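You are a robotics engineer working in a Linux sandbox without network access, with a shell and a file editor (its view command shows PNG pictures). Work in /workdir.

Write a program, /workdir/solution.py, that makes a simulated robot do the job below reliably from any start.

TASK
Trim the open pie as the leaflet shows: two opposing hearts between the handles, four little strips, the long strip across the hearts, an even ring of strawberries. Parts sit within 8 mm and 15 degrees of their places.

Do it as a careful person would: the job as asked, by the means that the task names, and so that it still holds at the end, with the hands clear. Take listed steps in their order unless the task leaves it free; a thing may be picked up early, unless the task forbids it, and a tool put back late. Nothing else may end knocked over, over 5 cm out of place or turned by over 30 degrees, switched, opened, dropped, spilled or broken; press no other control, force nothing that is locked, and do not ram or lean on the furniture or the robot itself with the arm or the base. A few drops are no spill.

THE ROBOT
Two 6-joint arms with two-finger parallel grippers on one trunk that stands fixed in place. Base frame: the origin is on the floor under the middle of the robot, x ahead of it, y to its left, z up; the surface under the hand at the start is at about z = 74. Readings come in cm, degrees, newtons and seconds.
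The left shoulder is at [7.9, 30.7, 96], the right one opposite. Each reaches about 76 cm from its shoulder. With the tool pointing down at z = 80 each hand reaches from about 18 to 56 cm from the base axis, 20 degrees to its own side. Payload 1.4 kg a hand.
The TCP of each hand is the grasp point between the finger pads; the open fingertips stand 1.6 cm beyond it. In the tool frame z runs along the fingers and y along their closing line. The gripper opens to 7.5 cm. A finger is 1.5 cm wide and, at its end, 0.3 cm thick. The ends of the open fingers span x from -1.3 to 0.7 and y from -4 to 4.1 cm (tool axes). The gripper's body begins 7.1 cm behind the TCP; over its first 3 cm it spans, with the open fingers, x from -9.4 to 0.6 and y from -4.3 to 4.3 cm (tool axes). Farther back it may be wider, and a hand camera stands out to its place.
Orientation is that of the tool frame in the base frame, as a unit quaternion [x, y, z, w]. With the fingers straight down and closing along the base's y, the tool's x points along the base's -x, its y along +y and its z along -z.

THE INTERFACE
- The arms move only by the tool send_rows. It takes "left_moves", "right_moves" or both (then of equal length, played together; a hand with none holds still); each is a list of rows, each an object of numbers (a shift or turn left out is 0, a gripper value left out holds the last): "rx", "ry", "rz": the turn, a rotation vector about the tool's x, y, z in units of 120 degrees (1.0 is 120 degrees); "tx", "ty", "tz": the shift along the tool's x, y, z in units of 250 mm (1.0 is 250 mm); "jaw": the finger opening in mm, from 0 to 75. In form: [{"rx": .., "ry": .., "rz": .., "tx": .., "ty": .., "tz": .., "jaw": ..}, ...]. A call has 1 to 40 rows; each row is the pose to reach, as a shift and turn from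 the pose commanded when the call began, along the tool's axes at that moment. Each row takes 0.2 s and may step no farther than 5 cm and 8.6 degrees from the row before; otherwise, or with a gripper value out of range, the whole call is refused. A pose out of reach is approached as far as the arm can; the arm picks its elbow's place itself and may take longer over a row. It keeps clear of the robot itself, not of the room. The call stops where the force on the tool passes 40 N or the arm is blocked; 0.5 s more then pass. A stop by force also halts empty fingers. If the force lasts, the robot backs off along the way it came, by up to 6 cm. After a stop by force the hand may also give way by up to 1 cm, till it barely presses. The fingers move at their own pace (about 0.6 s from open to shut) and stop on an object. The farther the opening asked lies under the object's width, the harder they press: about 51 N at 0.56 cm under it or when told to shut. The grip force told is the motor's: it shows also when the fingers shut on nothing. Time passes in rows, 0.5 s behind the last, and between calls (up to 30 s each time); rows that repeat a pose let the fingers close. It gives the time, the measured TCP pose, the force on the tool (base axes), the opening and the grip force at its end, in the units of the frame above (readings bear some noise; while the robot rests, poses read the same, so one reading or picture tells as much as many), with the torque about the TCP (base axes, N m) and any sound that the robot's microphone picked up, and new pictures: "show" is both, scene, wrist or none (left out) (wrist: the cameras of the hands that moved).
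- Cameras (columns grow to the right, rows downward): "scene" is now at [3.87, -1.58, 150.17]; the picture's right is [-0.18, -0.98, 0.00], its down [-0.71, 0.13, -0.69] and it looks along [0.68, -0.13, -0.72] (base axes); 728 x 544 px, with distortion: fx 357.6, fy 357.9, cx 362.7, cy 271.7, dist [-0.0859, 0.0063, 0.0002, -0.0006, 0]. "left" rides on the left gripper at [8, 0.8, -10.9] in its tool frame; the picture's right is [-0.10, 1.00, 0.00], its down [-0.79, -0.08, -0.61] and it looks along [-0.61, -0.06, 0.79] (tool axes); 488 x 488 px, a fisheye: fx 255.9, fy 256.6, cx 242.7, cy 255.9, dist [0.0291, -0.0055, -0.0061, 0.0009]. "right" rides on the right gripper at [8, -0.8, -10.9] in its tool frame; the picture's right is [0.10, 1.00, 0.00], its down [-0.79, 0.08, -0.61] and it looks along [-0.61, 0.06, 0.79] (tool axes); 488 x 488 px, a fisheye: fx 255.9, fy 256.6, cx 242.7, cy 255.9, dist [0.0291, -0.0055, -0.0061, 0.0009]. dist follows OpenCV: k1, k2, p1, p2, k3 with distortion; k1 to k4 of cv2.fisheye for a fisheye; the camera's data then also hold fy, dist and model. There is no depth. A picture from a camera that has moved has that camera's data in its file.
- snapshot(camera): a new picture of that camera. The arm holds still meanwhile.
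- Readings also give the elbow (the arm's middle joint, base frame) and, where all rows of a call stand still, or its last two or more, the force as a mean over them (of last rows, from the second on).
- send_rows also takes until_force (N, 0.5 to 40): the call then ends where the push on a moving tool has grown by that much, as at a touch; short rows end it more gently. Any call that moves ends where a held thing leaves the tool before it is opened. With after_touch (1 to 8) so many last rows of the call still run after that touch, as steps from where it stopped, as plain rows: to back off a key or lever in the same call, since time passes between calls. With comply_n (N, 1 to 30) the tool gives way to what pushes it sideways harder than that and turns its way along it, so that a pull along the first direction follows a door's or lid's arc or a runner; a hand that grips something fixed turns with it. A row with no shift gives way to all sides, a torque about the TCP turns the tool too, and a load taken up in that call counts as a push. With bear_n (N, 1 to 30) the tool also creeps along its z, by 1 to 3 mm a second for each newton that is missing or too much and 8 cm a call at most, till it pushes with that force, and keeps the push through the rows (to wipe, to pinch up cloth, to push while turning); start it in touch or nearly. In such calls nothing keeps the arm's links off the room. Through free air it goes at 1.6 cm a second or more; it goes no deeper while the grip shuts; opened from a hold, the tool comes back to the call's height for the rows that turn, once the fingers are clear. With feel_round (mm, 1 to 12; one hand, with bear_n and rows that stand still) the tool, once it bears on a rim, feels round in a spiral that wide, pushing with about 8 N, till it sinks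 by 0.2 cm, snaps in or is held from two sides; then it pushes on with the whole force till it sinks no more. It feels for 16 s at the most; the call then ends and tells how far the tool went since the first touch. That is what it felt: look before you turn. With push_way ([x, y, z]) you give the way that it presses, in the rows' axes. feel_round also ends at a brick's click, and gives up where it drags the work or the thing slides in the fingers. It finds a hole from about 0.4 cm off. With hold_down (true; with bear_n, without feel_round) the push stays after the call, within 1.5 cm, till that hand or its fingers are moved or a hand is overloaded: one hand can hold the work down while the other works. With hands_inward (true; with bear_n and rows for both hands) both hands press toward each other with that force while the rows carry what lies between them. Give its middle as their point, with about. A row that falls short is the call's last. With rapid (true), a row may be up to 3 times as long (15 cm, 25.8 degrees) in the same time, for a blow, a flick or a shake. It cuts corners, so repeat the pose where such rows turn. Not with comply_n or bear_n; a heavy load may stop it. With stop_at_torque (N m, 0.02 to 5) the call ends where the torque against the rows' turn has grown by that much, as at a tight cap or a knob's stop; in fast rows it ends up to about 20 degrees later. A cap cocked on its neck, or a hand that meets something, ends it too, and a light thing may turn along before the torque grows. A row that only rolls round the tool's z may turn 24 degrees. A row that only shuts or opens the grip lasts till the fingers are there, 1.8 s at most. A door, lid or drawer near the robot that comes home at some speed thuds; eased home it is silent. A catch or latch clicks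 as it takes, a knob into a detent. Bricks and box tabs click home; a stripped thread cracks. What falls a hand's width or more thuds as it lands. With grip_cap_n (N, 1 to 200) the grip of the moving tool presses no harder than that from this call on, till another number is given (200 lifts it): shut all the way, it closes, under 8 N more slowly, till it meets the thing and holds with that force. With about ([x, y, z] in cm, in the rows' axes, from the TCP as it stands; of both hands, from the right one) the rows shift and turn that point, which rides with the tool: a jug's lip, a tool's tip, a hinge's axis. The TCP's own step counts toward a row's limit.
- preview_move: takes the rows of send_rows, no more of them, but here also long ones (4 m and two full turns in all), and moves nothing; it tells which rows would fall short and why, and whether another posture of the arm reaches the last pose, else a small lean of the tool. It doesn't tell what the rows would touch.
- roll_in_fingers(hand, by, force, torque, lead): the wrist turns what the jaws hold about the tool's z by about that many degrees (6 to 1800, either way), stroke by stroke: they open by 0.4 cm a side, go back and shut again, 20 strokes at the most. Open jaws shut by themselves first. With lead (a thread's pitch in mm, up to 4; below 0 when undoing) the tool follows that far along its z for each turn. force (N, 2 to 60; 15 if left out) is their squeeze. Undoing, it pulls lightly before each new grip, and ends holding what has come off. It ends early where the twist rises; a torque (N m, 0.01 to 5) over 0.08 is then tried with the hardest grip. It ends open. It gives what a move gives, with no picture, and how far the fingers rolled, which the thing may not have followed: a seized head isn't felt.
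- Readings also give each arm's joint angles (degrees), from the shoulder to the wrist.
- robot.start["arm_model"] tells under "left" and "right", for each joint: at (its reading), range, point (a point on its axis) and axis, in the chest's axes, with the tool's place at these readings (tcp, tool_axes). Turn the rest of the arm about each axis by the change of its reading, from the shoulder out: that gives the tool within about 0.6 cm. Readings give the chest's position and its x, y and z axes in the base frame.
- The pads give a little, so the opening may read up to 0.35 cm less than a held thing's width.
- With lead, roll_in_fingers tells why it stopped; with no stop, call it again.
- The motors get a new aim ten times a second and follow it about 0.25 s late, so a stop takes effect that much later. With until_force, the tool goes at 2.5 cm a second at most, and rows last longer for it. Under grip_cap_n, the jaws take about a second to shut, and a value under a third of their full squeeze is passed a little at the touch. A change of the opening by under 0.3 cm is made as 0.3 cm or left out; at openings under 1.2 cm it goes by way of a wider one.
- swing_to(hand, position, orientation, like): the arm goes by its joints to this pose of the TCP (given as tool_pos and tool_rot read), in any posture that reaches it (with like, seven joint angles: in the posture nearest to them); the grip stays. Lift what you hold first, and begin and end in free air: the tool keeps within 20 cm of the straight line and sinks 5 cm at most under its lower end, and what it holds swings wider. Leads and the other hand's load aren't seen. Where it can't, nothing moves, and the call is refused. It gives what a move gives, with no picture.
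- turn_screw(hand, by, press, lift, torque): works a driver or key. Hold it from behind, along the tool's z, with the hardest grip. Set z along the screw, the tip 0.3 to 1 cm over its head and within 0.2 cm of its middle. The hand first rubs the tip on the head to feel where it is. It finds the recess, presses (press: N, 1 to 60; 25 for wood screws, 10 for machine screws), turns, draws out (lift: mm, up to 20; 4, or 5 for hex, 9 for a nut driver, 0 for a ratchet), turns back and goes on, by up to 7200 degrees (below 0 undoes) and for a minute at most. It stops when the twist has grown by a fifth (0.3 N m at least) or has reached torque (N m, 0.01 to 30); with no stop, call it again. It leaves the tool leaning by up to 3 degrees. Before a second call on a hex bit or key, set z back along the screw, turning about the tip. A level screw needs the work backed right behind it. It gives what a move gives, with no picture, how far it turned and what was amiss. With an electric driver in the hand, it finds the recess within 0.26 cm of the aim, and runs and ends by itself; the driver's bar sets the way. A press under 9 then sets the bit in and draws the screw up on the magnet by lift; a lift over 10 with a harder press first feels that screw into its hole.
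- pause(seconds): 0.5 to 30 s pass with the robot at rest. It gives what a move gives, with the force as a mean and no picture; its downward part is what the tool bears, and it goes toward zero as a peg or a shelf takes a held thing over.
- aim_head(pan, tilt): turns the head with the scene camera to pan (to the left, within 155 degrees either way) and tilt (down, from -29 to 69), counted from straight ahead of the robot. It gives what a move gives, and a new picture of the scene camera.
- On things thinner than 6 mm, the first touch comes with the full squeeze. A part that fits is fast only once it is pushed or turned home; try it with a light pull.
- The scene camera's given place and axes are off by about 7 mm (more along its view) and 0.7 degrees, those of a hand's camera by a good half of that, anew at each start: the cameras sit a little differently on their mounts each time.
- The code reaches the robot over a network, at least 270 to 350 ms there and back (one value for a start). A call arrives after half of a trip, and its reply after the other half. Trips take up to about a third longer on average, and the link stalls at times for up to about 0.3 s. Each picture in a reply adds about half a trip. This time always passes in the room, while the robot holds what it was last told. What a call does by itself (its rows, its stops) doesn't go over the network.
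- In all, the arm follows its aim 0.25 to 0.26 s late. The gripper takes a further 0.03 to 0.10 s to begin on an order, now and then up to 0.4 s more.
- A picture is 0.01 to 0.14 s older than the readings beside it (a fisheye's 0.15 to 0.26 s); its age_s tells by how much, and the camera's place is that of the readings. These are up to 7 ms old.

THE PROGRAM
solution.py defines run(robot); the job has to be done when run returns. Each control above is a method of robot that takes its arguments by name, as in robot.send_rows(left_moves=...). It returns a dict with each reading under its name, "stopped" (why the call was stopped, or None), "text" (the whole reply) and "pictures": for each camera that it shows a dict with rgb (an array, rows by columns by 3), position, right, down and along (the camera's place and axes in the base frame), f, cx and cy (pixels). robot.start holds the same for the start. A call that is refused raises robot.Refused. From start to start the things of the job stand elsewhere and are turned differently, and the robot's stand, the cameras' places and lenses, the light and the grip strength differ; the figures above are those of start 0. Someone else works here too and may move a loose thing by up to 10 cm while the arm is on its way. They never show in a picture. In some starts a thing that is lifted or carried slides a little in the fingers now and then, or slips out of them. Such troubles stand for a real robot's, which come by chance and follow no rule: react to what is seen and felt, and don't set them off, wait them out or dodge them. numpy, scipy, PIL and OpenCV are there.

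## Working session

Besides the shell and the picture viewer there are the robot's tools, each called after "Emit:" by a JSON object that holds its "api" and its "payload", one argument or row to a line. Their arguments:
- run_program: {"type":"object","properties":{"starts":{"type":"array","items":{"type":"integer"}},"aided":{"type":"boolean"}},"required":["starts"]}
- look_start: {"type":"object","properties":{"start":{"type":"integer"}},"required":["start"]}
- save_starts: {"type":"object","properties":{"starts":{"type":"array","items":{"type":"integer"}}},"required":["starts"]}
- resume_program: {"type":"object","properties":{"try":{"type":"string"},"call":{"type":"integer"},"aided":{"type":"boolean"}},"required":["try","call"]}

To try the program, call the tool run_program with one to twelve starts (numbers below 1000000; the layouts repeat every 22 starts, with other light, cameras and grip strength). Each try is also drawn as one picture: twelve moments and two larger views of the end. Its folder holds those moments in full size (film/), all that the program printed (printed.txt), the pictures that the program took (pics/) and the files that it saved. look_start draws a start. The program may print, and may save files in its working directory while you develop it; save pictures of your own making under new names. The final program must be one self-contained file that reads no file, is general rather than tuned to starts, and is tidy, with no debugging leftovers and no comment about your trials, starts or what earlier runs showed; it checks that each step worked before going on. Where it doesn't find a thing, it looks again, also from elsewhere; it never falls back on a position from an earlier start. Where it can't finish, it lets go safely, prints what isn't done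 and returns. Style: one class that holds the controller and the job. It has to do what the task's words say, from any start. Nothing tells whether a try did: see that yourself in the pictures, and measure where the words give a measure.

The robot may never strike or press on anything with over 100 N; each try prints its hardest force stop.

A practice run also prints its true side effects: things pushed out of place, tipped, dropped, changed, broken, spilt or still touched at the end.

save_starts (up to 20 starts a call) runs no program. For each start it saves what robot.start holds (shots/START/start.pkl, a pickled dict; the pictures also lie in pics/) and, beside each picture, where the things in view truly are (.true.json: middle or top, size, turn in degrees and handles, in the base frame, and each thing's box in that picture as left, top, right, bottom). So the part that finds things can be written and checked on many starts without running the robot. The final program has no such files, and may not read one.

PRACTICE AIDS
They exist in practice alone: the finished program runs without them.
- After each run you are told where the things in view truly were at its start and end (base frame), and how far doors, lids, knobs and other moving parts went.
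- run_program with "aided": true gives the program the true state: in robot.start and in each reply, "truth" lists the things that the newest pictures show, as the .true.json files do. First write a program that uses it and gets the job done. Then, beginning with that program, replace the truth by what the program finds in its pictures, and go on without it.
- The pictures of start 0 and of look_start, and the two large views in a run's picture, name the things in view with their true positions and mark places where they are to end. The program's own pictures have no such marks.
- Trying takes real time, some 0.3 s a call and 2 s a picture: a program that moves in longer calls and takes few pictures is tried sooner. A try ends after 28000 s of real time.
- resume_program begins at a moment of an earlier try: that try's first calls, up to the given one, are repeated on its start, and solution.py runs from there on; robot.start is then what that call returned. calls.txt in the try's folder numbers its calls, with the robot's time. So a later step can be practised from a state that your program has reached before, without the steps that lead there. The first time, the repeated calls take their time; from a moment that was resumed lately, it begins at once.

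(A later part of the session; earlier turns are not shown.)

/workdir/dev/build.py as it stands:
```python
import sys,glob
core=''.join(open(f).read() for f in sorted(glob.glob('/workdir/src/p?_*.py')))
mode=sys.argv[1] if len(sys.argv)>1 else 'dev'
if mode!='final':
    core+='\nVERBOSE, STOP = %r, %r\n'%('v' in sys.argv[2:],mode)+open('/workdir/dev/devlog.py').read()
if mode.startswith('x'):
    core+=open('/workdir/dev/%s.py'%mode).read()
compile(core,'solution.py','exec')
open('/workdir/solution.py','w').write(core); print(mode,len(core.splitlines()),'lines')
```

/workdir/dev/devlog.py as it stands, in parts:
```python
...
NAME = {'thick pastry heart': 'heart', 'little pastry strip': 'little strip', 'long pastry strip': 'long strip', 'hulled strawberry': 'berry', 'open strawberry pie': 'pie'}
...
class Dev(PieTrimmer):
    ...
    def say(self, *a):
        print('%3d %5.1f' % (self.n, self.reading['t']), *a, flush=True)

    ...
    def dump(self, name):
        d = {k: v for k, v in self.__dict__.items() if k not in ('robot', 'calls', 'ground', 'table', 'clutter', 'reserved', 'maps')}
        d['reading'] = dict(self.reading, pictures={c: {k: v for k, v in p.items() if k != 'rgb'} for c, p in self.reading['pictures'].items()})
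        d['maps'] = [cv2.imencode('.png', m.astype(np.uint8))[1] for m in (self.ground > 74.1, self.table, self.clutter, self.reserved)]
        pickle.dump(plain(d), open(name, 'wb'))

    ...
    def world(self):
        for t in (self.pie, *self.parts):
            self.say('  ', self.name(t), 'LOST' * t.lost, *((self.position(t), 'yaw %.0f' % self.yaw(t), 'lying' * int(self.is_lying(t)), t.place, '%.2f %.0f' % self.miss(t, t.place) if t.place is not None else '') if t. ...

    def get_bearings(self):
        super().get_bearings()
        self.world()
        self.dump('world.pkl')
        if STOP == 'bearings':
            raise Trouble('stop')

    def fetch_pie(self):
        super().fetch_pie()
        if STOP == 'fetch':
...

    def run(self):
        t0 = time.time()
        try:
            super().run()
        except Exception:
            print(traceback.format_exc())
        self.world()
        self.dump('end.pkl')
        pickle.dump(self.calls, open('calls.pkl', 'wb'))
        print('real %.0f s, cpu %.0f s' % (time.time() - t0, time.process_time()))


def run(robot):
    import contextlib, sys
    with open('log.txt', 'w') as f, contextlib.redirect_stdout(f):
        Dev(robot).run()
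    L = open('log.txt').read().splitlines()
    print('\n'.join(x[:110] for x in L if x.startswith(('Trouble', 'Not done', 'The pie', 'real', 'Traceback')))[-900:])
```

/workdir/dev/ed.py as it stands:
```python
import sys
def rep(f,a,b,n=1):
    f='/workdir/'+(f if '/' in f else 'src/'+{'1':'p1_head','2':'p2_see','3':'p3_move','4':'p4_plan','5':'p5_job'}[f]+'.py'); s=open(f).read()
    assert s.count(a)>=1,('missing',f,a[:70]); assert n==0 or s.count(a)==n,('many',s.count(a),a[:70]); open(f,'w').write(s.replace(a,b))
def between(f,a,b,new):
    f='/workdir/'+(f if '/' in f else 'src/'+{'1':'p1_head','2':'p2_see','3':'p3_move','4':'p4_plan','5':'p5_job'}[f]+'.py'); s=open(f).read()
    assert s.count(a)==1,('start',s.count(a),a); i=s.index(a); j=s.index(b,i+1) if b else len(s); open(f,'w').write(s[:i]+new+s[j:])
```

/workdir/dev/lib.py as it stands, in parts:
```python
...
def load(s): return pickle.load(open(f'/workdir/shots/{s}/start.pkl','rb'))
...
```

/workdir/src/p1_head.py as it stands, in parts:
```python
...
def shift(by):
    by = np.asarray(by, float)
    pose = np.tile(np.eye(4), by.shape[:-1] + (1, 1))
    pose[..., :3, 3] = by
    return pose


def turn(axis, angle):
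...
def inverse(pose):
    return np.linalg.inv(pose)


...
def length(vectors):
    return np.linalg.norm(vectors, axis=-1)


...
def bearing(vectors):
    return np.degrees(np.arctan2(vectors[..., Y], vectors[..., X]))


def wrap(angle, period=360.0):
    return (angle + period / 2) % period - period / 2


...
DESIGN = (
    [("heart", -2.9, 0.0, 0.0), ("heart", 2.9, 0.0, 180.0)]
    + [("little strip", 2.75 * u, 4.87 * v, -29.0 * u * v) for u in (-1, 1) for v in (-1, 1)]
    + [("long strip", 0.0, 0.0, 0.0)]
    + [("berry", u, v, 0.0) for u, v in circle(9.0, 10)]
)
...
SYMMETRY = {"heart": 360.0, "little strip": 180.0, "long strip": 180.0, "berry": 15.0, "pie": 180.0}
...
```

```bash
cd /workdir && python - <<'E'
import pickle,glob,numpy as np,collections
L=pickle.load(open('/workdir/runs/029_start7/calls.pkl','rb'))
for c in L[::-1]:
    if c['r'].get('truth') and len(c['r']['truth'])>15:
        for t in c['r']['truth']: print({k:v for k,v in t.items() if k!='box'})
        break
E
cat shots/0/pics/*scene.true.json | head -c 1500
```

```text
{'name': 'thick pastry heart', 'centre': [42.0, -13.8, 78.7], 'size': [5.0, 4.2, 0.8], 'yaw': 95.0, 'tilt': 0, 'foot_top_z': [78.3, 79.1]}
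{'name': 'thick pastry heart', 'centre': [42.1, -8.3, 78.7], 'size': [5.0, 4.2, 0.8], 'yaw': -88.0, 'tilt': 0, 'foot_top_z': [78.3, 79.1]}
{'name': 'little pastry strip', 'centre': [37.1, -8.8, 78.7], 'size': [3.6, 1.4, 0.8], 'yaw': -116.0, 'tilt': 0, 'foot_top_z': [78.3, 79.1]}
{'name': 'little pastry strip', 'centre': [37.2, -14.2, 78.7], 'size': [3.6, 1.4, 0.8], 'yaw': -58.0, 'tilt': 0, 'foot_top_z': [78.3, 79.1]}
{'name': 'little pastry strip', 'centre': [47.0, -13.7, 78.7], 'size': [3.6, 1.4, 0.8], 'yaw': 64.0, 'tilt': 0, 'foot_top_z': [78.3, 79.1]}
{'name': 'little pastry strip', 'centre': [46.8, -8.4, 78.7], 'size': [3.6, 1.4, 0.8], 'yaw': -58.0, 'tilt': 0, 'foot_top_z': [78.3, 79.1]}
{'name': 'long pastry strip', 'centre': [42.0, -11.4, 79.5], 'size': [11.6, 1.1, 0.8], 'yaw': -87.0, 'tilt': 0, 'foot_top_z': [79.1, 79.9]}
{'name': 'hulled strawberry', 'centre': [36.1, -4.4, 80.0], 'size': [2.8, 2.8, 3.4], 'yaw': 1.0, 'tilt': 0, 'foot_top_z': [78.3, 81.7]}
{'name': 'hulled strawberry', 'centre': [32.9, -9.0, 80.0], 'size': [2.8, 2.8, 3.4], 'yaw': -145.0, 'tilt': 0, 'foot_top_z': [78.3, 81.7]}
{'name': 'hulled strawberry', 'centre': [42.3, -20.3, 80.0], 'size': [2.8, 2.8, 3.4], 'yaw': -52.0, 'tilt': 0, 'foot_top_z': [78.3, 81.7]}
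{'name': 'hulled strawberry', 'centre': [33.8, -14.4, 80.0], 'size': [2.8, 2.8, 3.4], 'yaw': -28.0, 'tilt': 0, 'foot_top_z': [78.3, 81.7]}
{'name': 'hulled strawberry', 'centre': [47.7, -18.3, 80.0], 'size': [2.8, 2.8, 3.4], 'yaw': -36.0, 'tilt': 0, 'foot_top_z': [78.3, 81.7]}
{'name': 'hulled strawberry', 'centre': [37.1, -18.8, 80.0], 'size': [2.8, 2.8, 3.4], 'yaw': 6.0, 'tilt': 0, 'foot_top_z': [78.3, 81.7]}
{'name': 'hulled strawberry', 'centre': [41.5, -2.2, 80.0], 'size': [2.8, 2.8, 3.4], 'yaw': -57.0, 'tilt': 0, 'foot_top_z': [78.3, 81.7]}
{'name': 'hulled strawberry', 'centre': [47.0, -3.6, 80.0], 'size': [2.8, 2.8, 3.4], 'yaw': 169.0, 'tilt': 0, 'foot_top_z': [78.3, 81.7]}
{'name': 'hulled strawberry', 'centre': [50.3, -8.0, 80.0], 'size': [2.8, 2.8, 3.4], 'yaw': -93.0, 'tilt': 0, 'foot_top_z': [78.3, 81.7]}
{"time_s": 0.0, "things": [{"name": "thick pastry heart", "centre": [54.6, 26.0, 75.2], "size": [5.0, 4.2, 0.8], "yaw": 99.0, "tilt": 0, "foot_top_z": [74.8, 75.6], "box": [201, 343, 223, 361]}, {"name": "thick pastry heart", "centre": [51.4, 17.1, 75.2], "size": [5.0, 4.2, 0.8], "yaw": -90.0, "tilt": 0, "foot_top_z": [74.8, 75.6], "box": [238, 348, 260, 366]}, {"name": "little pastry strip", "centre": [44.4, 29.2, 75.2], "size": [3.6, 1.4, 0.8], "yaw": -12.0, "tilt": 0, "foot_top_z": [74.8, 75.6], "box": [187, 384, 200, 401]}, {"name": "little pastry strip", "centre": [43.7, 24.5, 75.2], "size": [3.6, 1.4, 0.8], "yaw": -4.0, "tilt": 0, "foot_top_z": [74.8, 75.6], "box": [209, 384, 219, 401]}, {"name": "little pastry strip", "centre": [42.0, 20.9, 75.2], "size": [3.6, 1.4, 0.8], "yaw": -34.0, "tilt": 0, "foot_top_z": [74.8, 75.6], "box": [222, 388, 238, 406]}, {"name": "little pastry strip", "centre": [42.4, 15.2, 75.2], "size": [3.6, 1.4, 0.8], "yaw": -4.0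, "tilt": 0, "foot_top_z": [74.8, 75.6], "box": [251, 383, 260, 400]}, {"name": "long pastry strip", "centre": [45.2, 9.7, 75.2], "size": [11.6, 1.1, 0.8], "yaw": -6.0, "tilt": 0, "foot_top_z": [74.8, 75.6], "box": [275, 353, 285, 402]}, {"name": "hulled strawberry", "centre": [68.6, -54.0, 75.7], "size": [2.8, 2.8, 3.4], "yaw": 51.0, "tilt": 0, "foot_top_z": [74.0, 77.4], "box": [492, 262, 502, 274]}, {"name": "hulled strawberry", "centre": [37.2, -33.3, 75.7], "size": [2.8, 2.8, 3.4], "yaw": -60.0, "tilt": 0, "foot_top_z"
```

```bash
cd /workdir && cat > tmp/e2.py <<'E'
import sys; sys.path.insert(0,'/workdir/dev')
from ed import *
rep('dev/devlog.py','''        self.world()
        self.dump('end.pkl')
''','''        self.world()
        try:
            self.end_check()
        except Exception:
            print(traceback.format_exc())
        self.dump('end.pkl')
''')
rep('dev/devlog.py','''    def run(self):
        t0 = time.time()
''','''    def end_check(self):
        if not self.robot.start.get('truth'):
            return
        T = self.robot.aim_head(pan=-12.0, tilt=58.0)['truth']
        pie = [t for t in T if NAME.get(t['name']) == 'pie'][0]
        frame = inverse(shift(pie['centre']) @ turn(Z, pie['yaw']))
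        out = []
        for kind, u, v, yaw in DESIGN:
            t = min((t for t in T if NAME.get(t['name']) == kind), key=lambda t: length((frame @ np.r_[t['centre'], 1])[:2] - [u, v]))
            out.append((length((frame @ np.r_[t['centre'], 1])[:2] - [u, v]), abs(wrap(t['yaw'] - pie['yaw'] - yaw, SYMMETRY[kind])) * (kind != 'berry'), t['tilt']))
        out = np.array(out)
        self.say('ERRS', *['%.1f/%d/%d' % tuple(o) for o in out])
        print('TRUE max %.2f cm %.0f deg tilt %.0f' % tuple(out.max(0)))

    def run(self):
        t0 = time.time()
''')
rep('dev/devlog.py',"'real', 'Traceback')","'real', 'Traceback', 'TRUE')")
E
python tmp/e2.py && python dev/build.py dev && python -c "
import json
for t in json.load(open('/workdir/shots/0/pics/000_scene.true.json'))['things']:
    if 'pie' in t['name']: print(t)
"
```

```text
dev 1762 lines
```

```bash
cd /workdir && python -c "
import json,glob
for f in sorted(glob.glob('/workdir/shots/[0-3]/pics/*.true.json')):
  for t in json.load(open(f))['things']:
    if 'pie' in t['name']: print(f,t)
" | head -3; python - <<'E'
import pickle,glob,numpy as np,collections
L=pickle.load(open('/workdir/runs/029_start7/calls.pkl','rb'))
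for c in L[::-1]:
    if c['r'].get('truth'):
        T=[t for t in c['r']['truth'] if 'pie' in t['name']]
        if T: print(T); break
E
```

```text
(no output)
```

```bash
cd /workdir && python -c "
import json,glob,collections
C=collections.Counter()
for f in sorted(glob.glob('/workdir/shots/*/pics/*.true.json')):
  for t in json.load(open(f))['things']: C[t['name']]+=1
print(C); print(json.load(open(f)).keys())
"; python - <<'E'
import pickle,glob,numpy as np,collections
L=pickle.load(open('/workdir/runs/029_start7/calls.pkl','rb'))
C=collections.Counter(t['name'] for c in L for t in c['r'].get('truth') or [])
print(C)
E
grep SLID runs/029_start7/log.txt
```

```text
Counter({'hulled strawberry': 1080, 'little pastry strip': 480, 'thick pastry heart': 240, 'long pastry strip': 120})
dict_keys(['time_s', 'things'])
Counter({'hulled strawberry': 3222, 'little pastry strip': 1432, 'thick pastry heart': 716, 'long pastry strip': 358})
 19  83.8 SLIDE 21.0 [ 62.64 -10.04  74.02] 89.8937671803879
 49 164.7 SLIDE 8.0 [ 49.63 -10.01  74.02] 89.84257834125965
```

```bash
cd /workdir && cat > tmp/e3.py <<'E'
import sys; sys.path.insert(0,'/workdir/dev')
from ed import *
between('dev/devlog.py',"        pie = [t for t in T if NAME","        self.say('ERRS'",'''        T = [t for t in T if t['centre'][2] > 78]
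        pie = dict(centre=np.mean([t['centre'] for t in T], 0), yaw=self.yaw(self.pie))
        for _ in range(3):
            frame = inverse(shift(pie['centre']) @ turn(Z, pie['yaw']))
            out, twist = [], []
            for kind, u, v, yaw in DESIGN:
                t = min((t for t in T if NAME.get(t['name']) == kind), key=lambda t: length((frame @ np.r_[t['centre'], 1])[:2] - [u, v]))
                p = (frame @ np.r_[t['centre'], 1])[:2]
                out.append((length(p - [u, v]), abs(wrap(t['yaw'] - pie['yaw'] - yaw, SYMMETRY[kind])) * (kind != 'berry'), t['tilt']))
                twist += [wrap(bearing(p) - bearing(np.array([u, v])))] * (kind == 'berry')
            pie['yaw'] += np.median(twist)
        out = np.array(out)
        print('TRUE fit', pie['centre'][:2], '%.1f' % pie['yaw'])
''')
E
python tmp/e3.py && python dev/build.py dev
```

```text
dev 1768 lines
```

Emit:
{"api": "run_program", "payload": {
  "starts": [0,1,2,3,4,5,6,7,8,9,10,11],
  "aided": true
}}

```text
start 0: the program ran to its end; ended at 2202 s after 863 calls; force stops 0; side effects: tart bit2 is still touched; picture: runs/036_start0/film.png
truly, at the start (base frame, cm): thick pastry heart middle [54.6, 26.0, 75.2], turned 99.0 degrees; thick pastry heart middle [51.4, 17.1, 75.2], turned -90.0 degrees; little pastry strip middle [44.4, 29.2, 75.2], turned -12.0 degrees; little pastry strip middle [43.7, 24.5, 75.2], turned -4.0 degrees; little pastry strip middle [42.0, 20.9, 75.2], turned -34.0 degrees; little pastry strip middle [42.4, 15.2, 75.2], turned -4.0 degrees; long pastry strip middle [45.2, 9.7, 75.2], turned -6.0 degrees; hulled strawberry middle [68.6, -54.0, 75.7], turned 51.0 degrees; hulled strawberry middle [37.2, -33.3, 75.7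], turned -60.0 degrees; hulled strawberry middle [72.6, -48.3, 75.7], turned 127.0 degrees; hulled strawberry middle [49.0, -51.1, 76.5], turned 86.0 degrees; hulled strawberry middle [28.8, -32.9, 75.7], turned -19.0 degrees; hulled strawberry middle [48.7, -64.0, 75.7], turned 172.0 degrees; hulled strawberry middle [54.9, -43.3, 76.5], turned 178.0 degrees; hulled strawberry middle [71.7, -61.1, 75.7], turned 73.0 degrees; hulled strawberry middle [35.6, -21.1, 75.7], turned -87.0 degrees
truly, at the end (base frame, cm): thick pastry heart middle [30.9, -13.0, 74.4], turned 91.0 degrees; thick pastry heart middle [50.8, -13.1, 78.7], turned -84.0 degrees; little pastry strip middle [41.2, 1.0, 74.4], turned -150.0 degrees; little pastry strip middle [46.6, -19.1, 78.7], turned -56.0 degrees; little pastry strip middle [56.2, -12.6, 78.7], turned -57.0 degrees; little pastry strip middle [56.2, -18.1, 78.7], turned -114.0 degrees; long pastry strip middle [48.7, -10.0, 78.7], turned 30.0 degrees; hulled strawberry middle [34.4, -30.5, 75.7], turned 132.0 degrees; hulled strawberry middle [59.1, -12.3, 80.0], turned -160.0 degrees; hulled strawberry middle [45.5, -8.9, 80.0], turned 100.0 degrees; hulled strawberry middle [59.9, -17.8, 80.0], turned 135.0 degrees; hulled strawberry middle [41.5, -34.1, 75.7], turned -58.0 degrees; hulled strawberry middle [41.4, 4.5, 75.7], turned -94.0 degrees; hulled strawberry middle [50.5, -6.7, 80.0], turned -131.0 degrees; hulled strawberry middle [34.3, -2.6, 75.7], turned 137.0 degrees; hulled strawberry middle [56.9, -22.6, 80.0], turned 157.0 degrees
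: the hand fell short of its aim
Trouble: the hand fell short of its aim
Trouble: the hand fell short of its aim
Trouble: the hand fell short of its aim
Trouble: the hand fell short of its aim
Trouble: the hand fell short of its aim
Trouble: the hand fell short of its aim
Trouble: the hand fell short of its aim
Trouble: the hand fell short of its aim
Trouble: the hand fell short of its aim
Trouble: the hand fell short of its aim
Trouble: the fingers did not get a heart properly
Trouble: the fingers did not get a heart properly
Trouble: a heart slipped out of the fingers
Trouble: a berry slipped out of the fingers
Trouble: there is no room to take a berry this way
Trouble: there is no room to take a berry this way
Trouble: there is no room to take a little strip this way
Traceback (most recent call last):
TRUE fit [ 53.04 -14.12] 79.1
TRUE max 10.68 cm 163 deg tilt 0
real 1730 s, cpu 72 s

start 1: the program ran to its end; ended at 1223 s after 518 calls; force stops 0; side effects: tart berry3 broken; picture: runs/036_start1/film.png
truly, at the start (base frame, cm): thick pastry heart middle [54.3, 27.8, 75.2], turned -75.0 degrees; thick pastry heart middle [55.4, 21.5, 75.2], turned -158.0 degrees; little pastry strip middle [45.0, 24.9, 75.2], turned -137.0 degrees; little pastry strip middle [47.2, 22.3, 75.2], turned 27.0 degrees; little pastry strip middle [49.1, 18.0, 75.2], turned 19.0 degrees; little pastry strip middle [49.8, 13.9, 75.2], turned -122.0 degrees; long pastry strip middle [56.3, 10.5, 75.2], turned 25.0 degrees; hulled strawberry middle [48.8, -30.0, 75.2], turned 46.0 degrees; hulled strawberry middle [68.8, -54.7, 75.7], turned 19.0 degrees; hulled strawberry middle [36.8, -33.7, 75.7], turned -103.0 degrees; hulled strawberry middle [73.7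, -33.9, 75.7], turned -175.0 degrees; hulled strawberry middle [42.0, -33.0, 75.7], turned -153.0 degrees; hulled strawberry middle [37.5, -26.4, 75.7], turned -39.0 degrees; hulled strawberry middle [51.6, -44.1, 76.5], turned 76.0 degrees; hulled strawberry middle [38.9, -47.5, 75.7], turned 132.0 degrees; hulled strawberry middle [69.2, -35.5, 75.2], turned -89.0 degrees
truly, at the end (base frame, cm): thick pastry heart middle [45.1, -12.7, 78.7], turned -91.0 degrees; thick pastry heart middle [45.0, -18.4, 78.7], turned 87.0 degrees; little pastry strip middle [40.3, -12.7, 78.7], turned -121.0 degrees; little pastry strip middle [40.2, -18.3, 78.7], turned -62.0 degrees; little pastry strip middle [50.0, -12.9, 78.7], turned -63.0 degrees; little pastry strip middle [49.8, -18.6, 78.7], turned -121.0 degrees; long pastry strip middle [45.2, -15.6, 79.5], turned -92.0 degrees; hulled strawberry middle [36.8, -12.7, 80.0], turned -47.0 degrees; hulled strawberry middle [40.3, -8.3, 80.0], turned 122.0 degrees; hulled strawberry middle [53.9, -12.9, 80.0], turned -91.0 degrees; hulled strawberry middle [39.8, -23.0, 80.0], turned -118.0 degrees; hulled strawberry middle [45.3, -6.4, 80.0], turned -51.0 degrees; hulled strawberry middle [50.1, -22.9, 80.0], turned -118.0 degrees; hulled strawberry middle [44.8, -24.4, 80.0], turned 160.0 degrees; hulled strawberry middle [50.8, -8.3, 80.0], turned -128.0 degrees; hulled strawberry middle [36.3, -18.1, 80.0], turned -78.0 degrees
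Trouble: stopped in row 9 (right hand): the arm was blocked (hand on something outside); the commanded pose is
The pie is trimmed.
TRUE fit [ 44.61 -15.39] 88.0
TRUE max 5.33 cm 1 deg tilt 0
real 1034 s, cpu 49 s

start 2: the program ran to its end; ended at 1033 s after 421 calls; force stops 0; side effects: none; picture: runs/036_start2/film.png
truly, at the start (base frame, cm): thick pastry heart middle [54.9, 43.0, 75.2], turned -112.0 degrees; thick pastry heart middle [51.2, 35.6, 75.2], turned -98.0 degrees; little pastry strip middle [46.0, 48.5, 75.2], turned -20.0 degrees; little pastry strip middle [44.7, 44.0, 75.2], turned -12.0 degrees; little pastry strip middle [43.4, 39.4, 75.2], turned -20.0 degrees; little pastry strip middle [42.0, 34.9, 75.2], turned -12.0 degrees; long pastry strip middle [44.1, 29.1, 75.2], turned -14.0 degrees; hulled strawberry middle [70.2, -23.6, 75.7], turned 51.0 degrees; hulled strawberry middle [58.3, -16.9, 76.5], turned -105.0 degrees; hulled strawberry middle [44.3, -8.1, 75.7], turned 87.0 degrees; hulled strawberry middle [39.7, -28.5, 75.7], turned 177.0 degrees; hulled strawberry middle [72.0, -18.4, 75.7], turned -178.0 degrees; hulled strawberry middle [57.5, -47.7, 75.7], turned 7.0 degrees; hulled strawberry middle [43.3, -38.9, 75.7], turned -131.0 degrees; hulled strawberry middle [33.4, -22.1, 75.7], turned 68.0 degrees; hulled strawberry middle [50.3, -17.1, 76.5], turned 162.0 degrees
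truly, at the end (base frame, cm): thick pastry heart middle [45.5, 2.6, 78.7], turned 89.0 degrees; thick pastry heart middle [45.7, 8.4, 78.7], turned -90.0 degrees; little pastry strip middle [40.7, 8.2, 78.7], turned -118.0 degrees; little pastry strip middle [40.9, 2.6, 78.7], turned -60.0 degrees; little pastry strip middle [50.5, 8.2, 78.7], turned -61.0 degrees; little pastry strip middle [50.6, 2.8, 78.7], turned -118.0 degrees; long pastry strip middle [45.8, 5.4, 79.5], turned -89.0 degrees; hulled strawberry middle [37.3, 2.7, 80.0], turned 51.0 degrees; hulled strawberry middle [45.8, -3.5, 80.0], turned -60.0 degrees; hulled strawberry middle [51.2, -2.0, 80.0], turned -1.0 degrees; hulled strawberry middle [45.6, 14.6, 80.0], turned 147.0 degrees; hulled strawberry middle [37.3, 8.2, 80.0], turned 151.0 degrees; hulled strawberry middle [40.3, 12.7, 80.0], turned 82.0 degrees; hulled strawberry middle [40.5, -1.9, 80.0], turned -86.0 degrees; hulled strawberry middle [54.4, 8.3, 80.0], turned 114.0 degrees; hulled strawberry middle [54.3, 2.8, 80.0], turned 163.0 degrees
Trouble: stopped in row 8 (left hand): the arm was blocked (hand on something outside); the commanded pose is 
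The pie is trimmed.
TRUE fit [45.4   5.01] 89.7
TRUE max 5.40 cm 1 deg tilt 0
real 889 s, cpu 42 s

start 3: the program ran to its end; ended at 1039 s after 431 calls; force stops 0; side effects: tart berry3 broken; picture: runs/036_start3/film.png
truly, at the start (base frame, cm): thick pastry heart middle [57.8, 35.4, 75.2], turned -117.0 degrees; thick pastry heart middle [55.0, 27.5, 75.2], turned -101.0 degrees; little pastry strip middle [50.5, 40.6, 75.2], turned -23.0 degrees; little pastry strip middle [48.9, 36.2, 75.2], turned -15.0 degrees; little pastry strip middle [47.4, 31.7, 75.2], turned -23.0 degrees; little pastry strip middle [45.8, 27.3, 75.2], turned -15.0 degrees; long pastry strip middle [45.5, 20.7, 75.2], turned 133.0 degrees; hulled strawberry middle [52.1, -44.5, 76.5], turned -139.0 degrees; hulled strawberry middle [71.8, -39.6, 75.7], turned 129.0 degrees; hulled strawberry middle [64.5, -40.4, 76.5], turned -166.0 degrees; hulled strawberry middle [72.3, -29.7, 75.7], turned -141.0 degrees; hulled strawberry middle [28.1, -29.7, 75.7], turned -14.0 degrees; hulled strawberry middle [49.7, -51.3, 75.7], turned -38.0 degrees; hulled strawberry middle [38.8, -46.8, 75.7], turned -65.0 degrees; hulled strawberry middle [61.2, -33.6, 76.5], turned -80.0 degrees; hulled strawberry middle [35.5, -38.4, 75.7], turned -142.0 degrees
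truly, at the end (base frame, cm): thick pastry heart middle [45.9, -8.0, 78.7], turned 91.0 degrees; thick pastry heart middle [45.9, -2.3, 78.7], turned -90.0 degrees; little pastry strip middle [41.0, -7.9, 78.7], turned -61.0 degrees; little pastry strip middle [41.0, -2.5, 78.7], turned -119.0 degrees; little pastry strip middle [50.6, -7.9, 78.7], turned -119.0 degrees; little pastry strip middle [50.7, -2.4, 78.7], turned -61.0 degrees; long pastry strip middle [45.7, -5.3, 79.5], turned 90.0 degrees; hulled strawberry middle [54.5, -7.9, 80.0], turned -81.0 degrees; hulled strawberry middle [37.4, -2.5, 80.0], turned 125.0 degrees; hulled strawberry middle [40.8, 2.0, 80.0], turned 176.0 degrees; hulled strawberry middle [36.7, -8.2, 80.0], turned -106.0 degrees; hulled strawberry middle [45.7, 3.9, 80.0], turned 135.0 degrees; hulled strawberry middle [45.8, -14.1, 80.0], turned 96.0 degrees; hulled strawberry middle [51.1, 2.0, 80.0], turned -38.0 degrees; hulled strawberry middle [54.6, -2.4, 80.0], turned -66.0 degrees; hulled strawberry middle [51.1, -12.5, 80.0], turned 156.0 degrees
Trouble: stopped in row 7 (left hand): the arm was blocked (hand on something outside); the commanded pose is 
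Trouble: the fingers did not get a berry properly
The pie is trimmed.
TRUE fit [46.16 -4.75] 88.8
TRUE max 5.47 cm 2 deg tilt 0
real 872 s, cpu 42 s

start 4: the program ran to its end; ended at 2203 s after 895 calls; force stops 0; side effects: none; picture: runs/036_start4/film.png
truly, at the start (base frame, cm): thick pastry heart middle [63.2, 25.5, 75.2], turned -111.0 degrees; thick pastry heart middle [62.4, 15.6, 75.2], turned 71.0 degrees; little pastry strip middle [55.3, 29.9, 75.2], turned -17.0 degrees; little pastry strip middle [54.3, 25.3, 75.2], turned -9.0 degrees; little pastry strip middle [53.2, 20.7, 75.2], turned -17.0 degrees; little pastry strip middle [52.2, 16.1, 75.2], turned -9.0 degrees; long pastry strip middle [54.6, 10.5, 75.2], turned -11.0 degrees; hulled strawberry middle [51.2, -57.4, 76.5], turned 70.0 degrees; hulled strawberry middle [71.4, -38.2, 75.7], turned -154.0 degrees; hulled strawberry middle [43.8, -51.9, 75.2], turned -111.0 degrees; hulled strawberry middle [38.5, -65.3, 75.7], turned -141.0 degrees; hulled strawberry middle [58.8, -49.2, 76.5], turned -29.0 degrees; hulled strawberry middle [76.6, -40.5, 75.7], turned 167.0 degrees; hulled strawberry middle [43.9, -19.8, 75.7], turned 120.0 degrees; hulled strawberry middle [64.0, -64.2, 75.7], turned -142.0 degrees; hulled strawberry middle [36.9, -46.4, 75.7], turned 12.0 degrees
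truly, at the end (base frame, cm): thick pastry heart middle [52.5, -12.8, 78.7], turned -96.0 degrees; thick pastry heart middle [51.7, -18.5, 78.7], turned 84.0 degrees; little pastry strip middle [47.1, -17.8, 78.7], turned 112.0 degrees; little pastry strip middle [57.4, -13.6, 78.7], turned -68.0 degrees; little pastry strip middle [56.8, -18.9, 78.7], turned 55.0 degrees; little pastry strip middle [47.7, -12.2, 78.7], turned -126.0 degrees; long pastry strip middle [52.4, -15.7, 79.5], turned -98.0 degrees; hulled strawberry middle [51.2, -57.4, 76.5], turned 70.0 degrees; hulled strawberry middle [71.4, -38.2, 75.7], turned -154.0 degrees; hulled strawberry middle [43.8, -51.9, 75.2], turned -111.0 degrees; hulled strawberry middle [58.7, -49.4, 76.5], turned -29.0 degrees; hulled strawberry middle [76.6, -40.5, 75.7], turned 167.0 degrees; hulled strawberry middle [61.1, -13.9, 80.0], turned 113.0 degrees; hulled strawberry middle [64.0, -64.2, 75.7], turned -142.0 degrees; hulled strawberry middle [36.9, -46.4, 75.7], turned 12.0 degrees; hulled strawberry middle [38.5, -37.9, 75.7], turned -150.0 degrees
Trouble: stopped in row 8 (right hand): the arm was blocked (hand on something outside); the commanded pose is
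Trouble: the hand fell short of its aim
Trouble: the hand fell short of its aim
Trouble: the hand fell short of its aim
Trouble: the hand fell short of its aim
Trouble: the hand fell short of its aim
Trouble: the hand fell short of its aim
Trouble: the hand fell short of its aim
Trouble: the hand fell short of its aim
Trouble: the hand fell short of its aim
Trouble: the hand fell short of its aim
Trouble: the hand fell short of its aim
Trouble: the hand fell short of its aim
Trouble: the hand fell short of its aim
Trouble: a heart slipped out of the fingers
Trouble: a heart is not where it was
Trouble: the fingers did not get a heart properly
Traceback (most recent call last):
TRUE fit [ 53.34 -15.43] 65.1
TRUE max 16.70 cm 19 deg tilt 0
real 1689 s, cpu 56 s

start 5: the program ran to its end; ended at 1608 s after 496 calls; force stops 0; side effects: none; picture: runs/036_start5/film.png
truly, at the start (base frame, cm): thick pastry heart middle [48.6, 7.5, 75.2], turned 11.0 degrees; thick pastry heart middle [44.6, -1.0, 75.2], turned 46.0 degrees; little pastry strip middle [39.4, 11.7, 75.2], turned -13.0 degrees; little pastry strip middle [38.7, 7.1, 75.2], turned -5.0 degrees; little pastry strip middle [37.9, 2.4, 75.2], turned -13.0 degrees; little pastry strip middle [37.1, -2.2, 75.2], turned -5.0 degrees; long pastry strip middle [38.7, -9.4, 75.2], turned -13.0 degrees; hulled strawberry middle [55.0, -69.5, 76.5], turned -40.0 degrees; hulled strawberry middle [64.1, -60.5, 75.7], turned 109.0 degrees; hulled strawberry middle [26.5, -46.2, 75.7], turned -25.0 degrees; hulled strawberry middle [44.4, -78.7, 75.7], turned 143.0 degrees; hulled strawberry middle [64.6, -77.1, 75.7], turned -73.0 degrees; hulled strawberry middle [73.1, -50.6, 75.7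], turned -103.0 degrees; hulled strawberry middle [24.8, -59.4, 75.7], turned 127.0 degrees; hulled strawberry middle [56.2, -60.9, 76.5], turned -114.0 degrees; hulled strawberry middle [37.7, -39.3, 75.7], turned 112.0 degrees
truly, at the end (base frame, cm): thick pastry heart middle [56.0, -27.2, 78.7], turned -89.0 degrees; thick pastry heart middle [55.8, -32.9, 78.7], turned 88.0 degrees; little pastry strip middle [51.0, -27.4, 78.7], turned -119.0 degrees; little pastry strip middle [51.1, -32.8, 78.7], turned -61.0 degrees; little pastry strip middle [60.8, -27.4, 78.7], turned -61.0 degrees; little pastry strip middle [60.9, -32.8, 78.7], turned -119.0 degrees; long pastry strip middle [55.9, -30.0, 79.5], turned -90.0 degrees; hulled strawberry middle [55.0, -69.5, 76.5], turned -40.0 degrees; hulled strawberry middle [64.1, -60.5, 75.7], turned 109.0 degrees; hulled strawberry middle [61.3, -22.7, 80.0], turned 64.0 degrees; hulled strawberry middle [44.4, -78.7, 75.7], turned 143.0 degrees; hulled strawberry middle [64.6, -77.1, 75.7], turned -73.0 degrees; hulled strawberry middle [73.1, -50.6, 75.7], turned -103.0 degrees; hulled strawberry middle [61.0, -37.3, 80.0], turned -128.0 degrees; hulled strawberry middle [56.2, -60.9, 76.5], turned -114.0 degrees; hulled strawberry middle [64.5, -27.2, 80.0], turned 174.0 degrees
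Trouble: a little strip is not where it was
Not done: berry, berry, berry, berry, berry, berry
TRUE fit [ 57.83 -29.77] 96.5
TRUE max 13.37 cm 8 deg tilt 0
real 1250 s, cpu 95 s

start 6: the program ran to its end; ended at 1201 s after 475 calls; force stops 0; side effects: none; picture: runs/036_start6/film.png
truly, at the start (base frame, cm): thick pastry heart middle [57.4, 37.6, 75.2], turned -157.0 degrees; thick pastry heart middle [58.3, 28.4, 75.2], turned -87.0 degrees; little pastry strip middle [50.6, 39.9, 75.2], turned -9.0 degrees; little pastry strip middle [50.2, 35.2, 75.2], turned -1.0 degrees; little pastry strip middle [48.2, 32.1, 75.2], turned 0.0 degrees; little pastry strip middle [49.4, 25.9, 75.2], turned -1.0 degrees; long pastry strip middle [52.6, 20.6, 75.2], turned -3.0 degrees; hulled strawberry middle [53.9, -52.8, 75.7], turned 118.0 degrees; hulled strawberry middle [30.2, -37.5, 75.7], turned 61.0 degrees; hulled strawberry middle [32.5, -18.3, 75.7], turned -9.0 degrees; hulled strawberry middle [52.4, -42.4, 76.5], turned 147.0 degrees; hulled strawberry middle [76.8, -32.5, 75.7], turned -138.0 degrees; hulled strawberry middle [77.5, -26.8, 75.7], turned -138.0 degrees; hulled strawberry middle [65.1, -27.6, 76.5], turned -54.0 degrees; hulled strawberry middle [39.9, -19.5, 75.7], turned -160.0 degrees; hulled strawberry middle [71.1, -36.5, 75.7], turned 151.0 degrees
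truly, at the end (base frame, cm): thick pastry heart middle [44.0, -8.6, 78.7], turned 91.0 degrees; thick pastry heart middle [44.0, -2.7, 78.7], turned -89.0 degrees; little pastry strip middle [38.9, -2.9, 78.7], turned -118.0 degrees; little pastry strip middle [39.1, -8.6, 78.7], turned 120.0 degrees; little pastry strip middle [48.7, -2.9, 78.7], turned -60.0 degrees; little pastry strip middle [48.8, -8.2, 78.7], turned 62.0 degrees; long pastry strip middle [44.0, -5.6, 79.5], turned -89.0 degrees; hulled strawberry middle [38.7, -13.0, 80.0], turned 179.0 degrees; hulled strawberry middle [49.5, -12.9, 80.0], turned 2.0 degrees; hulled strawberry middle [44.2, -14.7, 80.0], turned -9.0 degrees; hulled strawberry middle [48.8, 1.6, 80.0], turned 179.0 degrees; hulled strawberry middle [35.3, -8.7, 80.0], turned -120.0 degrees; hulled strawberry middle [34.9, -2.8, 80.0], turned -166.0 degrees; hulled strawberry middle [52.4, -2.6, 80.0], turned -53.0 degrees; hulled strawberry middle [52.6, -8.2, 80.0], turned -173.0 degrees; hulled strawberry middle [38.4, 1.7, 80.0], turned 107.0 degrees
Trouble: stopped in row 8 (left hand): the arm was blocked (hand on something outside); the commanded pose is 
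The pie is trimmed.
TRUE fit [43.89 -6.19] 90.4
TRUE max 5.12 cm 1 deg tilt 0
real 996 s, cpu 42 s

start 7: the program ran to its end; ended at 2203 s after 840 calls; force stops 0; side effects: tart is still touched; picture: runs/036_start7/film.png
truly, at the start (base frame, cm): thick pastry heart middle [57.1, 29.7, 75.2], turned -47.0 degrees; thick pastry heart middle [54.3, 22.6, 75.2], turned -88.0 degrees; little pastry strip middle [46.9, 34.4, 75.2], turned -10.0 degrees; little pastry strip middle [46.4, 29.7, 75.2], turned -2.0 degrees; little pastry strip middle [44.6, 25.4, 75.2], turned 141.0 degrees; little pastry strip middle [45.3, 20.4, 75.2], turned -2.0 degrees; long pastry strip middle [48.4, 15.0, 75.2], turned -4.0 degrees; hulled strawberry middle [67.3, -51.7, 75.7], turned 14.0 degrees; hulled strawberry middle [77.7, -37.9, 75.7], turned -135.0 degrees; hulled strawberry middle [32.0, -52.6, 75.7], turned 6.0 degrees; hulled strawberry middle [74.4, -29.2, 75.7], turned 15.0 degrees; hulled strawberry middle [41.2, -51.6, 75.7], turned -8.0 degrees; hulled strawberry middle [57.6, -61.3, 75.7], turned -56.0 degrees; hulled strawberry middle [58.5, -30.0, 76.5], turned 92.0 degrees; hulled strawberry middle [49.4, -49.9, 76.5], turned 47.0 degrees; hulled strawberry middle [54.1, -35.7, 76.5], turned -156.0 degrees
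truly, at the end (base frame, cm): thick pastry heart middle [40.0, -33.8, 74.4], turned 30.0 degrees; thick pastry heart middle [47.0, -7.9, 78.7], turned -81.0 degrees; little pastry strip middle [29.6, -2.2, 74.4], turned 0.0 degrees; little pastry strip middle [36.7, -30.1, 74.4], turned -180.0 degrees; little pastry strip middle [53.5, -12.5, 78.7], turned 86.0 degrees; little pastry strip middle [52.0, -7.7, 78.7], turned -52.0 degrees; long pastry strip middle [49.7, -9.5, 78.8], turned -88.0 degrees; hulled strawberry middle [29.5, -9.0, 75.7], turned -35.0 degrees; hulled strawberry middle [29.5, 4.8, 75.7], turned -135.0 degrees; hulled strawberry middle [49.0, -19.7, 80.0], turned -45.0 degrees; hulled strawberry middle [29.6, -23.2, 75.7], turned -98.0 degrees; hulled strawberry middle [53.9, -17.1, 80.0], turned -44.0 degrees; hulled strawberry middle [50.4, -33.6, 76.5], turned -31.0 degrees; hulled strawberry middle [51.6, -2.7, 80.0], turned 86.0 degrees; hulled strawberry middle [43.5, 8.3, 75.7], turned -126.0 degrees; hulled strawberry middle [55.6, -6.4, 80.0], turned 168.0 degrees
something outside); the commanded pose is
Trouble: the hand fell short of its aim
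Trouble: the hand fell short of its aim
Trouble: the hand fell short of its aim
Trouble: the hand fell short of its aim
Trouble: the hand fell short of its aim
Trouble: the hand fell short of its aim
Trouble: the hand fell short of its aim
Trouble: the hand fell short of its aim
Trouble: the hand fell short of its aim
Trouble: the hand fell short of its aim
Trouble: the hand fell short of its aim
Trouble: the hand fell short of its aim
Trouble: the hand fell short of its aim
Trouble: the hand fell short of its aim
Trouble: the hand fell short of its aim
Trouble: there is no room to put down a heart
Trouble: there is no room to put down a heart
Trouble: there is no room to put down a heart
Traceback (most recent call last):
TRUE fit [ 51.54 -10.44] 77.8
TRUE max 10.54 cm 159 deg tilt 90
real 1785 s, cpu 66 s

start 8: the program ran to its end; ended at 838 s after 349 calls; force stops 0; side effects: none; picture: runs/036_start8/film.png
truly, at the start (base frame, cm): thick pastry heart middle [43.6, 2.8, 75.2], turned -124.0 degrees; thick pastry heart middle [39.9, -4.7, 75.2], turned -108.0 degrees; little pastry strip middle [37.6, 9.9, 75.2], turned -103.0 degrees; little pastry strip middle [34.8, 4.6, 75.2], turned -22.0 degrees; little pastry strip middle [32.8, 0.4, 75.2], turned -30.0 degrees; little pastry strip middle [30.7, -3.8, 75.2], turned -22.0 degrees; long pastry strip middle [31.8, -9.9, 75.2], turned -24.0 degrees; hulled strawberry middle [34.7, -44.8, 75.7], turned 77.0 degrees; hulled strawberry middle [33.6, -80.8, 75.7], turned 85.0 degrees; hulled strawberry middle [55.4, -54.4, 76.5], turned -61.0 degrees; hulled strawberry middle [26.7, -59.6, 75.7], turned -106.0 degrees; hulled strawberry middle [28.2, -34.6, 75.7], turned 51.0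 degrees; hulled strawberry middle [61.2, -58.8, 75.7], turned 133.0 degrees; hulled strawberry middle [53.6, -74.5, 76.5], turned -28.0 degrees; hulled strawberry middle [28.8, -66.3, 75.7], turned 119.0 degrees; hulled strawberry middle [39.2, -57.8, 76.5], turned -96.0 degrees
truly, at the end (base frame, cm): thick pastry heart middle [50.9, -37.9, 78.7], turned 90.0 degrees; thick pastry heart middle [51.0, -32.1, 78.7], turned -90.0 degrees; little pastry strip middle [46.1, -37.8, 78.7], turned -59.0 degrees; little pastry strip middle [46.0, -32.3, 78.7], turned -119.0 degrees; little pastry strip middle [55.9, -37.9, 78.7], turned -119.0 degrees; little pastry strip middle [55.8, -32.4, 78.7], turned -60.0 degrees; long pastry strip middle [51.0, -34.9, 79.5], turned -90.0 degrees; hulled strawberry middle [59.7, -32.1, 80.0], turned 137.0 degrees; hulled strawberry middle [45.6, -27.7, 80.0], turned 114.0 degrees; hulled strawberry middle [59.5, -37.9, 80.0], turned -16.0 degrees; hulled strawberry middle [55.9, -42.3, 80.0], turned -166.0 degrees; hulled strawberry middle [50.8, -25.8, 80.0], turned -158.0 degrees; hulled strawberry middle [45.7, -42.2, 80.0], turned 177.0 degrees; hulled strawberry middle [42.3, -38.0, 80.0], turned 45.0 degrees; hulled strawberry middle [50.9, -44.2, 80.0], turned 44.0 degrees; hulled strawberry middle [56.2, -27.8, 80.0], turned 40.0 degrees
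The pie is trimmed.
TRUE fit [ 51.46 -35.21] 89.2
TRUE max 5.32 cm 3 deg tilt 0
real 738 s, cpu 38 s

start 9: the program ran to its end; ended at 2204 s after 982 calls; force stops 0; side effects: tart band broken; tart board is still touched; picture: runs/036_start9/film.png
truly, at the start (base frame, cm): thick pastry heart middle [62.0, 24.7, 75.2], turned -44.0 degrees; thick pastry heart middle [60.8, 15.6, 75.2], turned -79.0 degrees; little pastry strip middle [51.5, 25.9, 75.2], turned -1.0 degrees; little pastry strip middle [51.8, 21.3, 75.2], turned 7.0 degrees; little pastry strip middle [52.1, 16.6, 75.2], turned -1.0 degrees; little pastry strip middle [52.4, 11.9, 75.2], turned 7.0 degrees; long pastry strip middle [56.3, 7.1, 75.2], turned 5.0 degrees; hulled strawberry middle [51.6, -46.4, 76.5], turned -52.0 degrees; hulled strawberry middle [40.9, -40.5, 75.7], turned -170.0 degrees; hulled strawberry middle [38.1, -20.7, 75.7], turned 27.0 degrees; hulled strawberry middle [71.2, -55.3, 75.7], turned 48.0 degrees; hulled strawberry middle [79.3, -40.0, 75.7], turned -17.0 degrees; hulled strawberry middle [40.9, -29.6, 75.7], turned -18.0 degrees; hulled strawberry middle [61.3, -56.4, 76.5], turned -58.0 degrees; hulled strawberry middle [37.6, -58.4, 75.7], turned -76.0 degrees; hulled strawberry middle [43.5, -51.6, 75.2], turned -84.0 degrees
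truly, at the end (base frame, cm): thick pastry heart middle [50.8, -18.5, 78.7], turned 85.0 degrees; thick pastry heart middle [51.4, -12.8, 78.7], turned -93.0 degrees; little pastry strip middle [45.9, -18.1, 78.7], turned -66.0 degrees; little pastry strip middle [56.2, -13.3, 78.7], turned 115.0 degrees; little pastry strip middle [46.6, -12.5, 78.7], turned 57.0 degrees; little pastry strip middle [55.6, -18.9, 78.7], turned 56.0 degrees; long pastry strip middle [56.8, 9.3, 75.2], turned 3.0 degrees; hulled strawberry middle [51.6, -46.4, 76.5], turned -52.0 degrees; hulled strawberry middle [40.9, -40.5, 75.7], turned -170.0 degrees; hulled strawberry middle [34.5, -37.5, 75.7], turned -2.0 degrees; hulled strawberry middle [71.2, -55.3, 75.7], turned 48.0 degrees; hulled strawberry middle [79.3, -40.0, 75.7], turned -17.0 degrees; hulled strawberry middle [34.6, -44.5, 75.7], turned -47.0 degrees; hulled strawberry middle [61.3, -56.4, 76.5], turned -58.0 degrees; hulled strawberry middle [37.6, -58.4, 75.7], turned -76.0 degrees; hulled strawberry middle [43.5, -51.6, 75.2], turned -84.0 degrees
gers did not get a long strip properly
Trouble: the fingers did not get a long strip properly
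Trouble: the fingers did not get a long strip properly
Trouble: the fingers did not get a long strip properly
Trouble: the fingers did not get a long strip properly
Trouble: the fingers did not get a long strip properly
Trouble: the fingers did not get a long strip properly
Trouble: the fingers did not get a long strip properly
Trouble: the fingers did not get a long strip properly
Trouble: the fingers did not get a long strip properly
Trouble: the fingers did not get a long strip properly
Trouble: the fingers did not get a long strip properly
Trouble: the fingers did not get a long strip properly
Trouble: the fingers did not get a long strip properly
Trouble: the fingers did not get a long strip properly
Traceback (most recent call last):
Traceback (most recent call last):
real 1562 s, cpu 53 s

start 10: the program ran to its end; ended at 2072 s after 799 calls; force stops 0; side effects: none; picture: runs/036_start10/film.png
truly, at the start (base frame, cm): thick pastry heart middle [55.4, 30.2, 75.2], turned -78.0 degrees; thick pastry heart middle [58.4, 22.4, 75.2], turned -62.0 degrees; little pastry strip middle [44.6, 30.6, 75.2], turned -54.0 degrees; little pastry strip middle [46.2, 25.2, 75.2], turned -75.0 degrees; little pastry strip middle [49.7, 20.8, 75.2], turned 16.0 degrees; little pastry strip middle [51.4, 16.3, 75.2], turned 24.0 degrees; long pastry strip middle [56.5, 12.9, 75.2], turned 22.0 degrees; hulled strawberry middle [75.5, -51.5, 75.7], turned 89.0 degrees; hulled strawberry middle [59.7, -60.2, 75.7], turned -48.0 degrees; hulled strawberry middle [78.3, -35.3, 75.7], turned 171.0 degrees; hulled strawberry middle [44.2, -39.7, 75.7], turned 23.0 degrees; hulled strawberry middle [43.9, -47.0, 75.7], turned 147.0 degrees;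 hulled strawberry middle [49.8, -6.4, 75.7], turned 87.0 degrees; hulled strawberry middle [65.5, -32.2, 76.5], turned 72.0 degrees; hulled strawberry middle [39.3, -21.3, 75.7], turned 168.0 degrees; hulled strawberry middle [46.7, -14.3, 75.7], turned 18.0 degrees
truly, at the end (base frame, cm): thick pastry heart middle [61.0, -13.2, 78.7], turned 86.0 degrees; thick pastry heart middle [61.3, -7.5, 78.7], turned -93.0 degrees; little pastry strip middle [56.4, -12.5, 78.7], turned -64.0 degrees; little pastry strip middle [66.1, -7.6, 78.7], turned -65.0 degrees; little pastry strip middle [56.8, -7.1, 78.7], turned 57.0 degrees; little pastry strip middle [66.1, -13.4, 78.7], turned 57.0 degrees; long pastry strip middle [61.1, -10.2, 79.5], turned 87.0 degrees; hulled strawberry middle [52.6, -12.4, 80.0], turned -168.0 degrees; hulled strawberry middle [62.0, -1.2, 80.0], turned 39.0 degrees; hulled strawberry middle [52.9, -7.1, 80.0], turned 156.0 degrees; hulled strawberry middle [69.3, -13.5, 80.0], turned 93.0 degrees; hulled strawberry middle [65.9, -17.9, 80.0], turned 173.0 degrees; hulled strawberry middle [60.8, -19.0, 80.0], turned -67.0 degrees; hulled strawberry middle [69.9, -7.9, 80.0], turned 83.0 degrees; hulled strawberry middle [56.7, -2.5, 80.0], turned 131.0 degrees; hulled strawberry middle [66.8, -3.4, 80.0], turned 57.0 degrees
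Trouble: stopped in row 9 (left hand): the arm was blocked (hand on something outside); the commanded pose is 
Trouble: the hand fell short of its aim
Trouble: the hand fell short of its aim
Trouble: the hand fell short of its aim
Trouble: the hand fell short of its aim
Trouble: the hand fell short of its aim
Trouble: the hand fell short of its aim
Trouble: the hand fell short of its aim
Trouble: the hand fell short of its aim
Trouble: the hand fell short of its aim
Trouble: the hand fell short of its aim
Trouble: the hand fell short of its aim
Trouble: the hand fell short of its aim
The pie is trimmed.
TRUE fit [61.61 -9.78] 85.9
TRUE max 5.34 cm 1 deg tilt 0
real 1553 s, cpu 59 s

start 11: the program ran to its end; ended at 1208 s after 494 calls; force stops 0; side effects: none; picture: runs/036_start11/film.png
truly, at the start (base frame, cm): thick pastry heart middle [54.9, 36.0, 75.2], turned -93.0 degrees; thick pastry heart middle [55.7, 27.7, 75.2], turned -77.0 degrees; little pastry strip middle [46.1, 37.7, 75.2], turned 1.0 degrees; little pastry strip middle [46.5, 33.1, 75.2], turned 9.0 degrees; little pastry strip middle [46.9, 28.4, 75.2], turned 1.0 degrees; little pastry strip middle [47.3, 23.7, 75.2], turned 9.0 degrees; long pastry strip middle [51.4, 19.0, 75.2], turned 7.0 degrees; hulled strawberry middle [39.1, -42.9, 75.7], turned -18.0 degrees; hulled strawberry middle [77.0, -25.7, 75.7], turned -34.0 degrees; hulled strawberry middle [54.9, -35.2, 76.5], turned 167.0 degrees; hulled strawberry middle [69.7, -52.0, 75.2], turned 163.0 degrees; hulled strawberry middle [66.8, -32.5, 76.5], turned 36.0 degrees; hulled strawberry middle [55.5, -25.5, 76.5], turned -131.0 degrees; hulled strawberry middle [47.0, -40.6, 75.7], turned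 65.0 degrees; hulled strawberry middle [78.6, -32.0, 75.7], turned 24.0 degrees; hulled strawberry middle [59.1, -53.1, 75.7], turned 180.0 degrees
truly, at the end (base frame, cm): thick pastry heart middle [48.0, -8.3, 78.7], turned 90.0 degrees; thick pastry heart middle [47.9, -2.5, 78.7], turned -90.0 degrees; little pastry strip middle [43.1, -2.7, 78.7], turned -119.0 degrees; little pastry strip middle [43.0, -8.1, 78.7], turned -61.0 degrees; little pastry strip middle [52.7, -2.6, 78.7], turned -61.0 degrees; little pastry strip middle [52.6, -8.2, 78.7], turned 61.0 degrees; long pastry strip middle [47.8, -5.4, 79.5], turned -90.0 degrees; hulled strawberry middle [47.9, 3.7, 80.0], turned 16.0 degrees; hulled strawberry middle [39.1, -2.5, 80.0], turned -44.0 degrees; hulled strawberry middle [56.4, -2.5, 80.0], turned 152.0 degrees; hulled strawberry middle [39.5, -8.2, 80.0], turned 91.0 degrees; hulled strawberry middle [42.5, 1.8, 80.0], turned 7.0 degrees; hulled strawberry middle [56.5, -8.2, 80.0], turned -116.0 degrees; hulled strawberry middle [53.3, 2.0, 80.0], turned 94.0 degrees; hulled strawberry middle [42.6, -12.5, 80.0], turned 64.0 degrees; hulled strawberry middle [47.6, -14.4, 80.0], turned -105.0 degrees
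Trouble: stopped in row 8 (right hand): the arm was blocked (hand on something outside); the commanded pose is
The pie is trimmed.
TRUE fit [47.53 -4.91] 90.6
TRUE max 5.33 cm 1 deg tilt 0
real 1016 s, cpu 50 s
```

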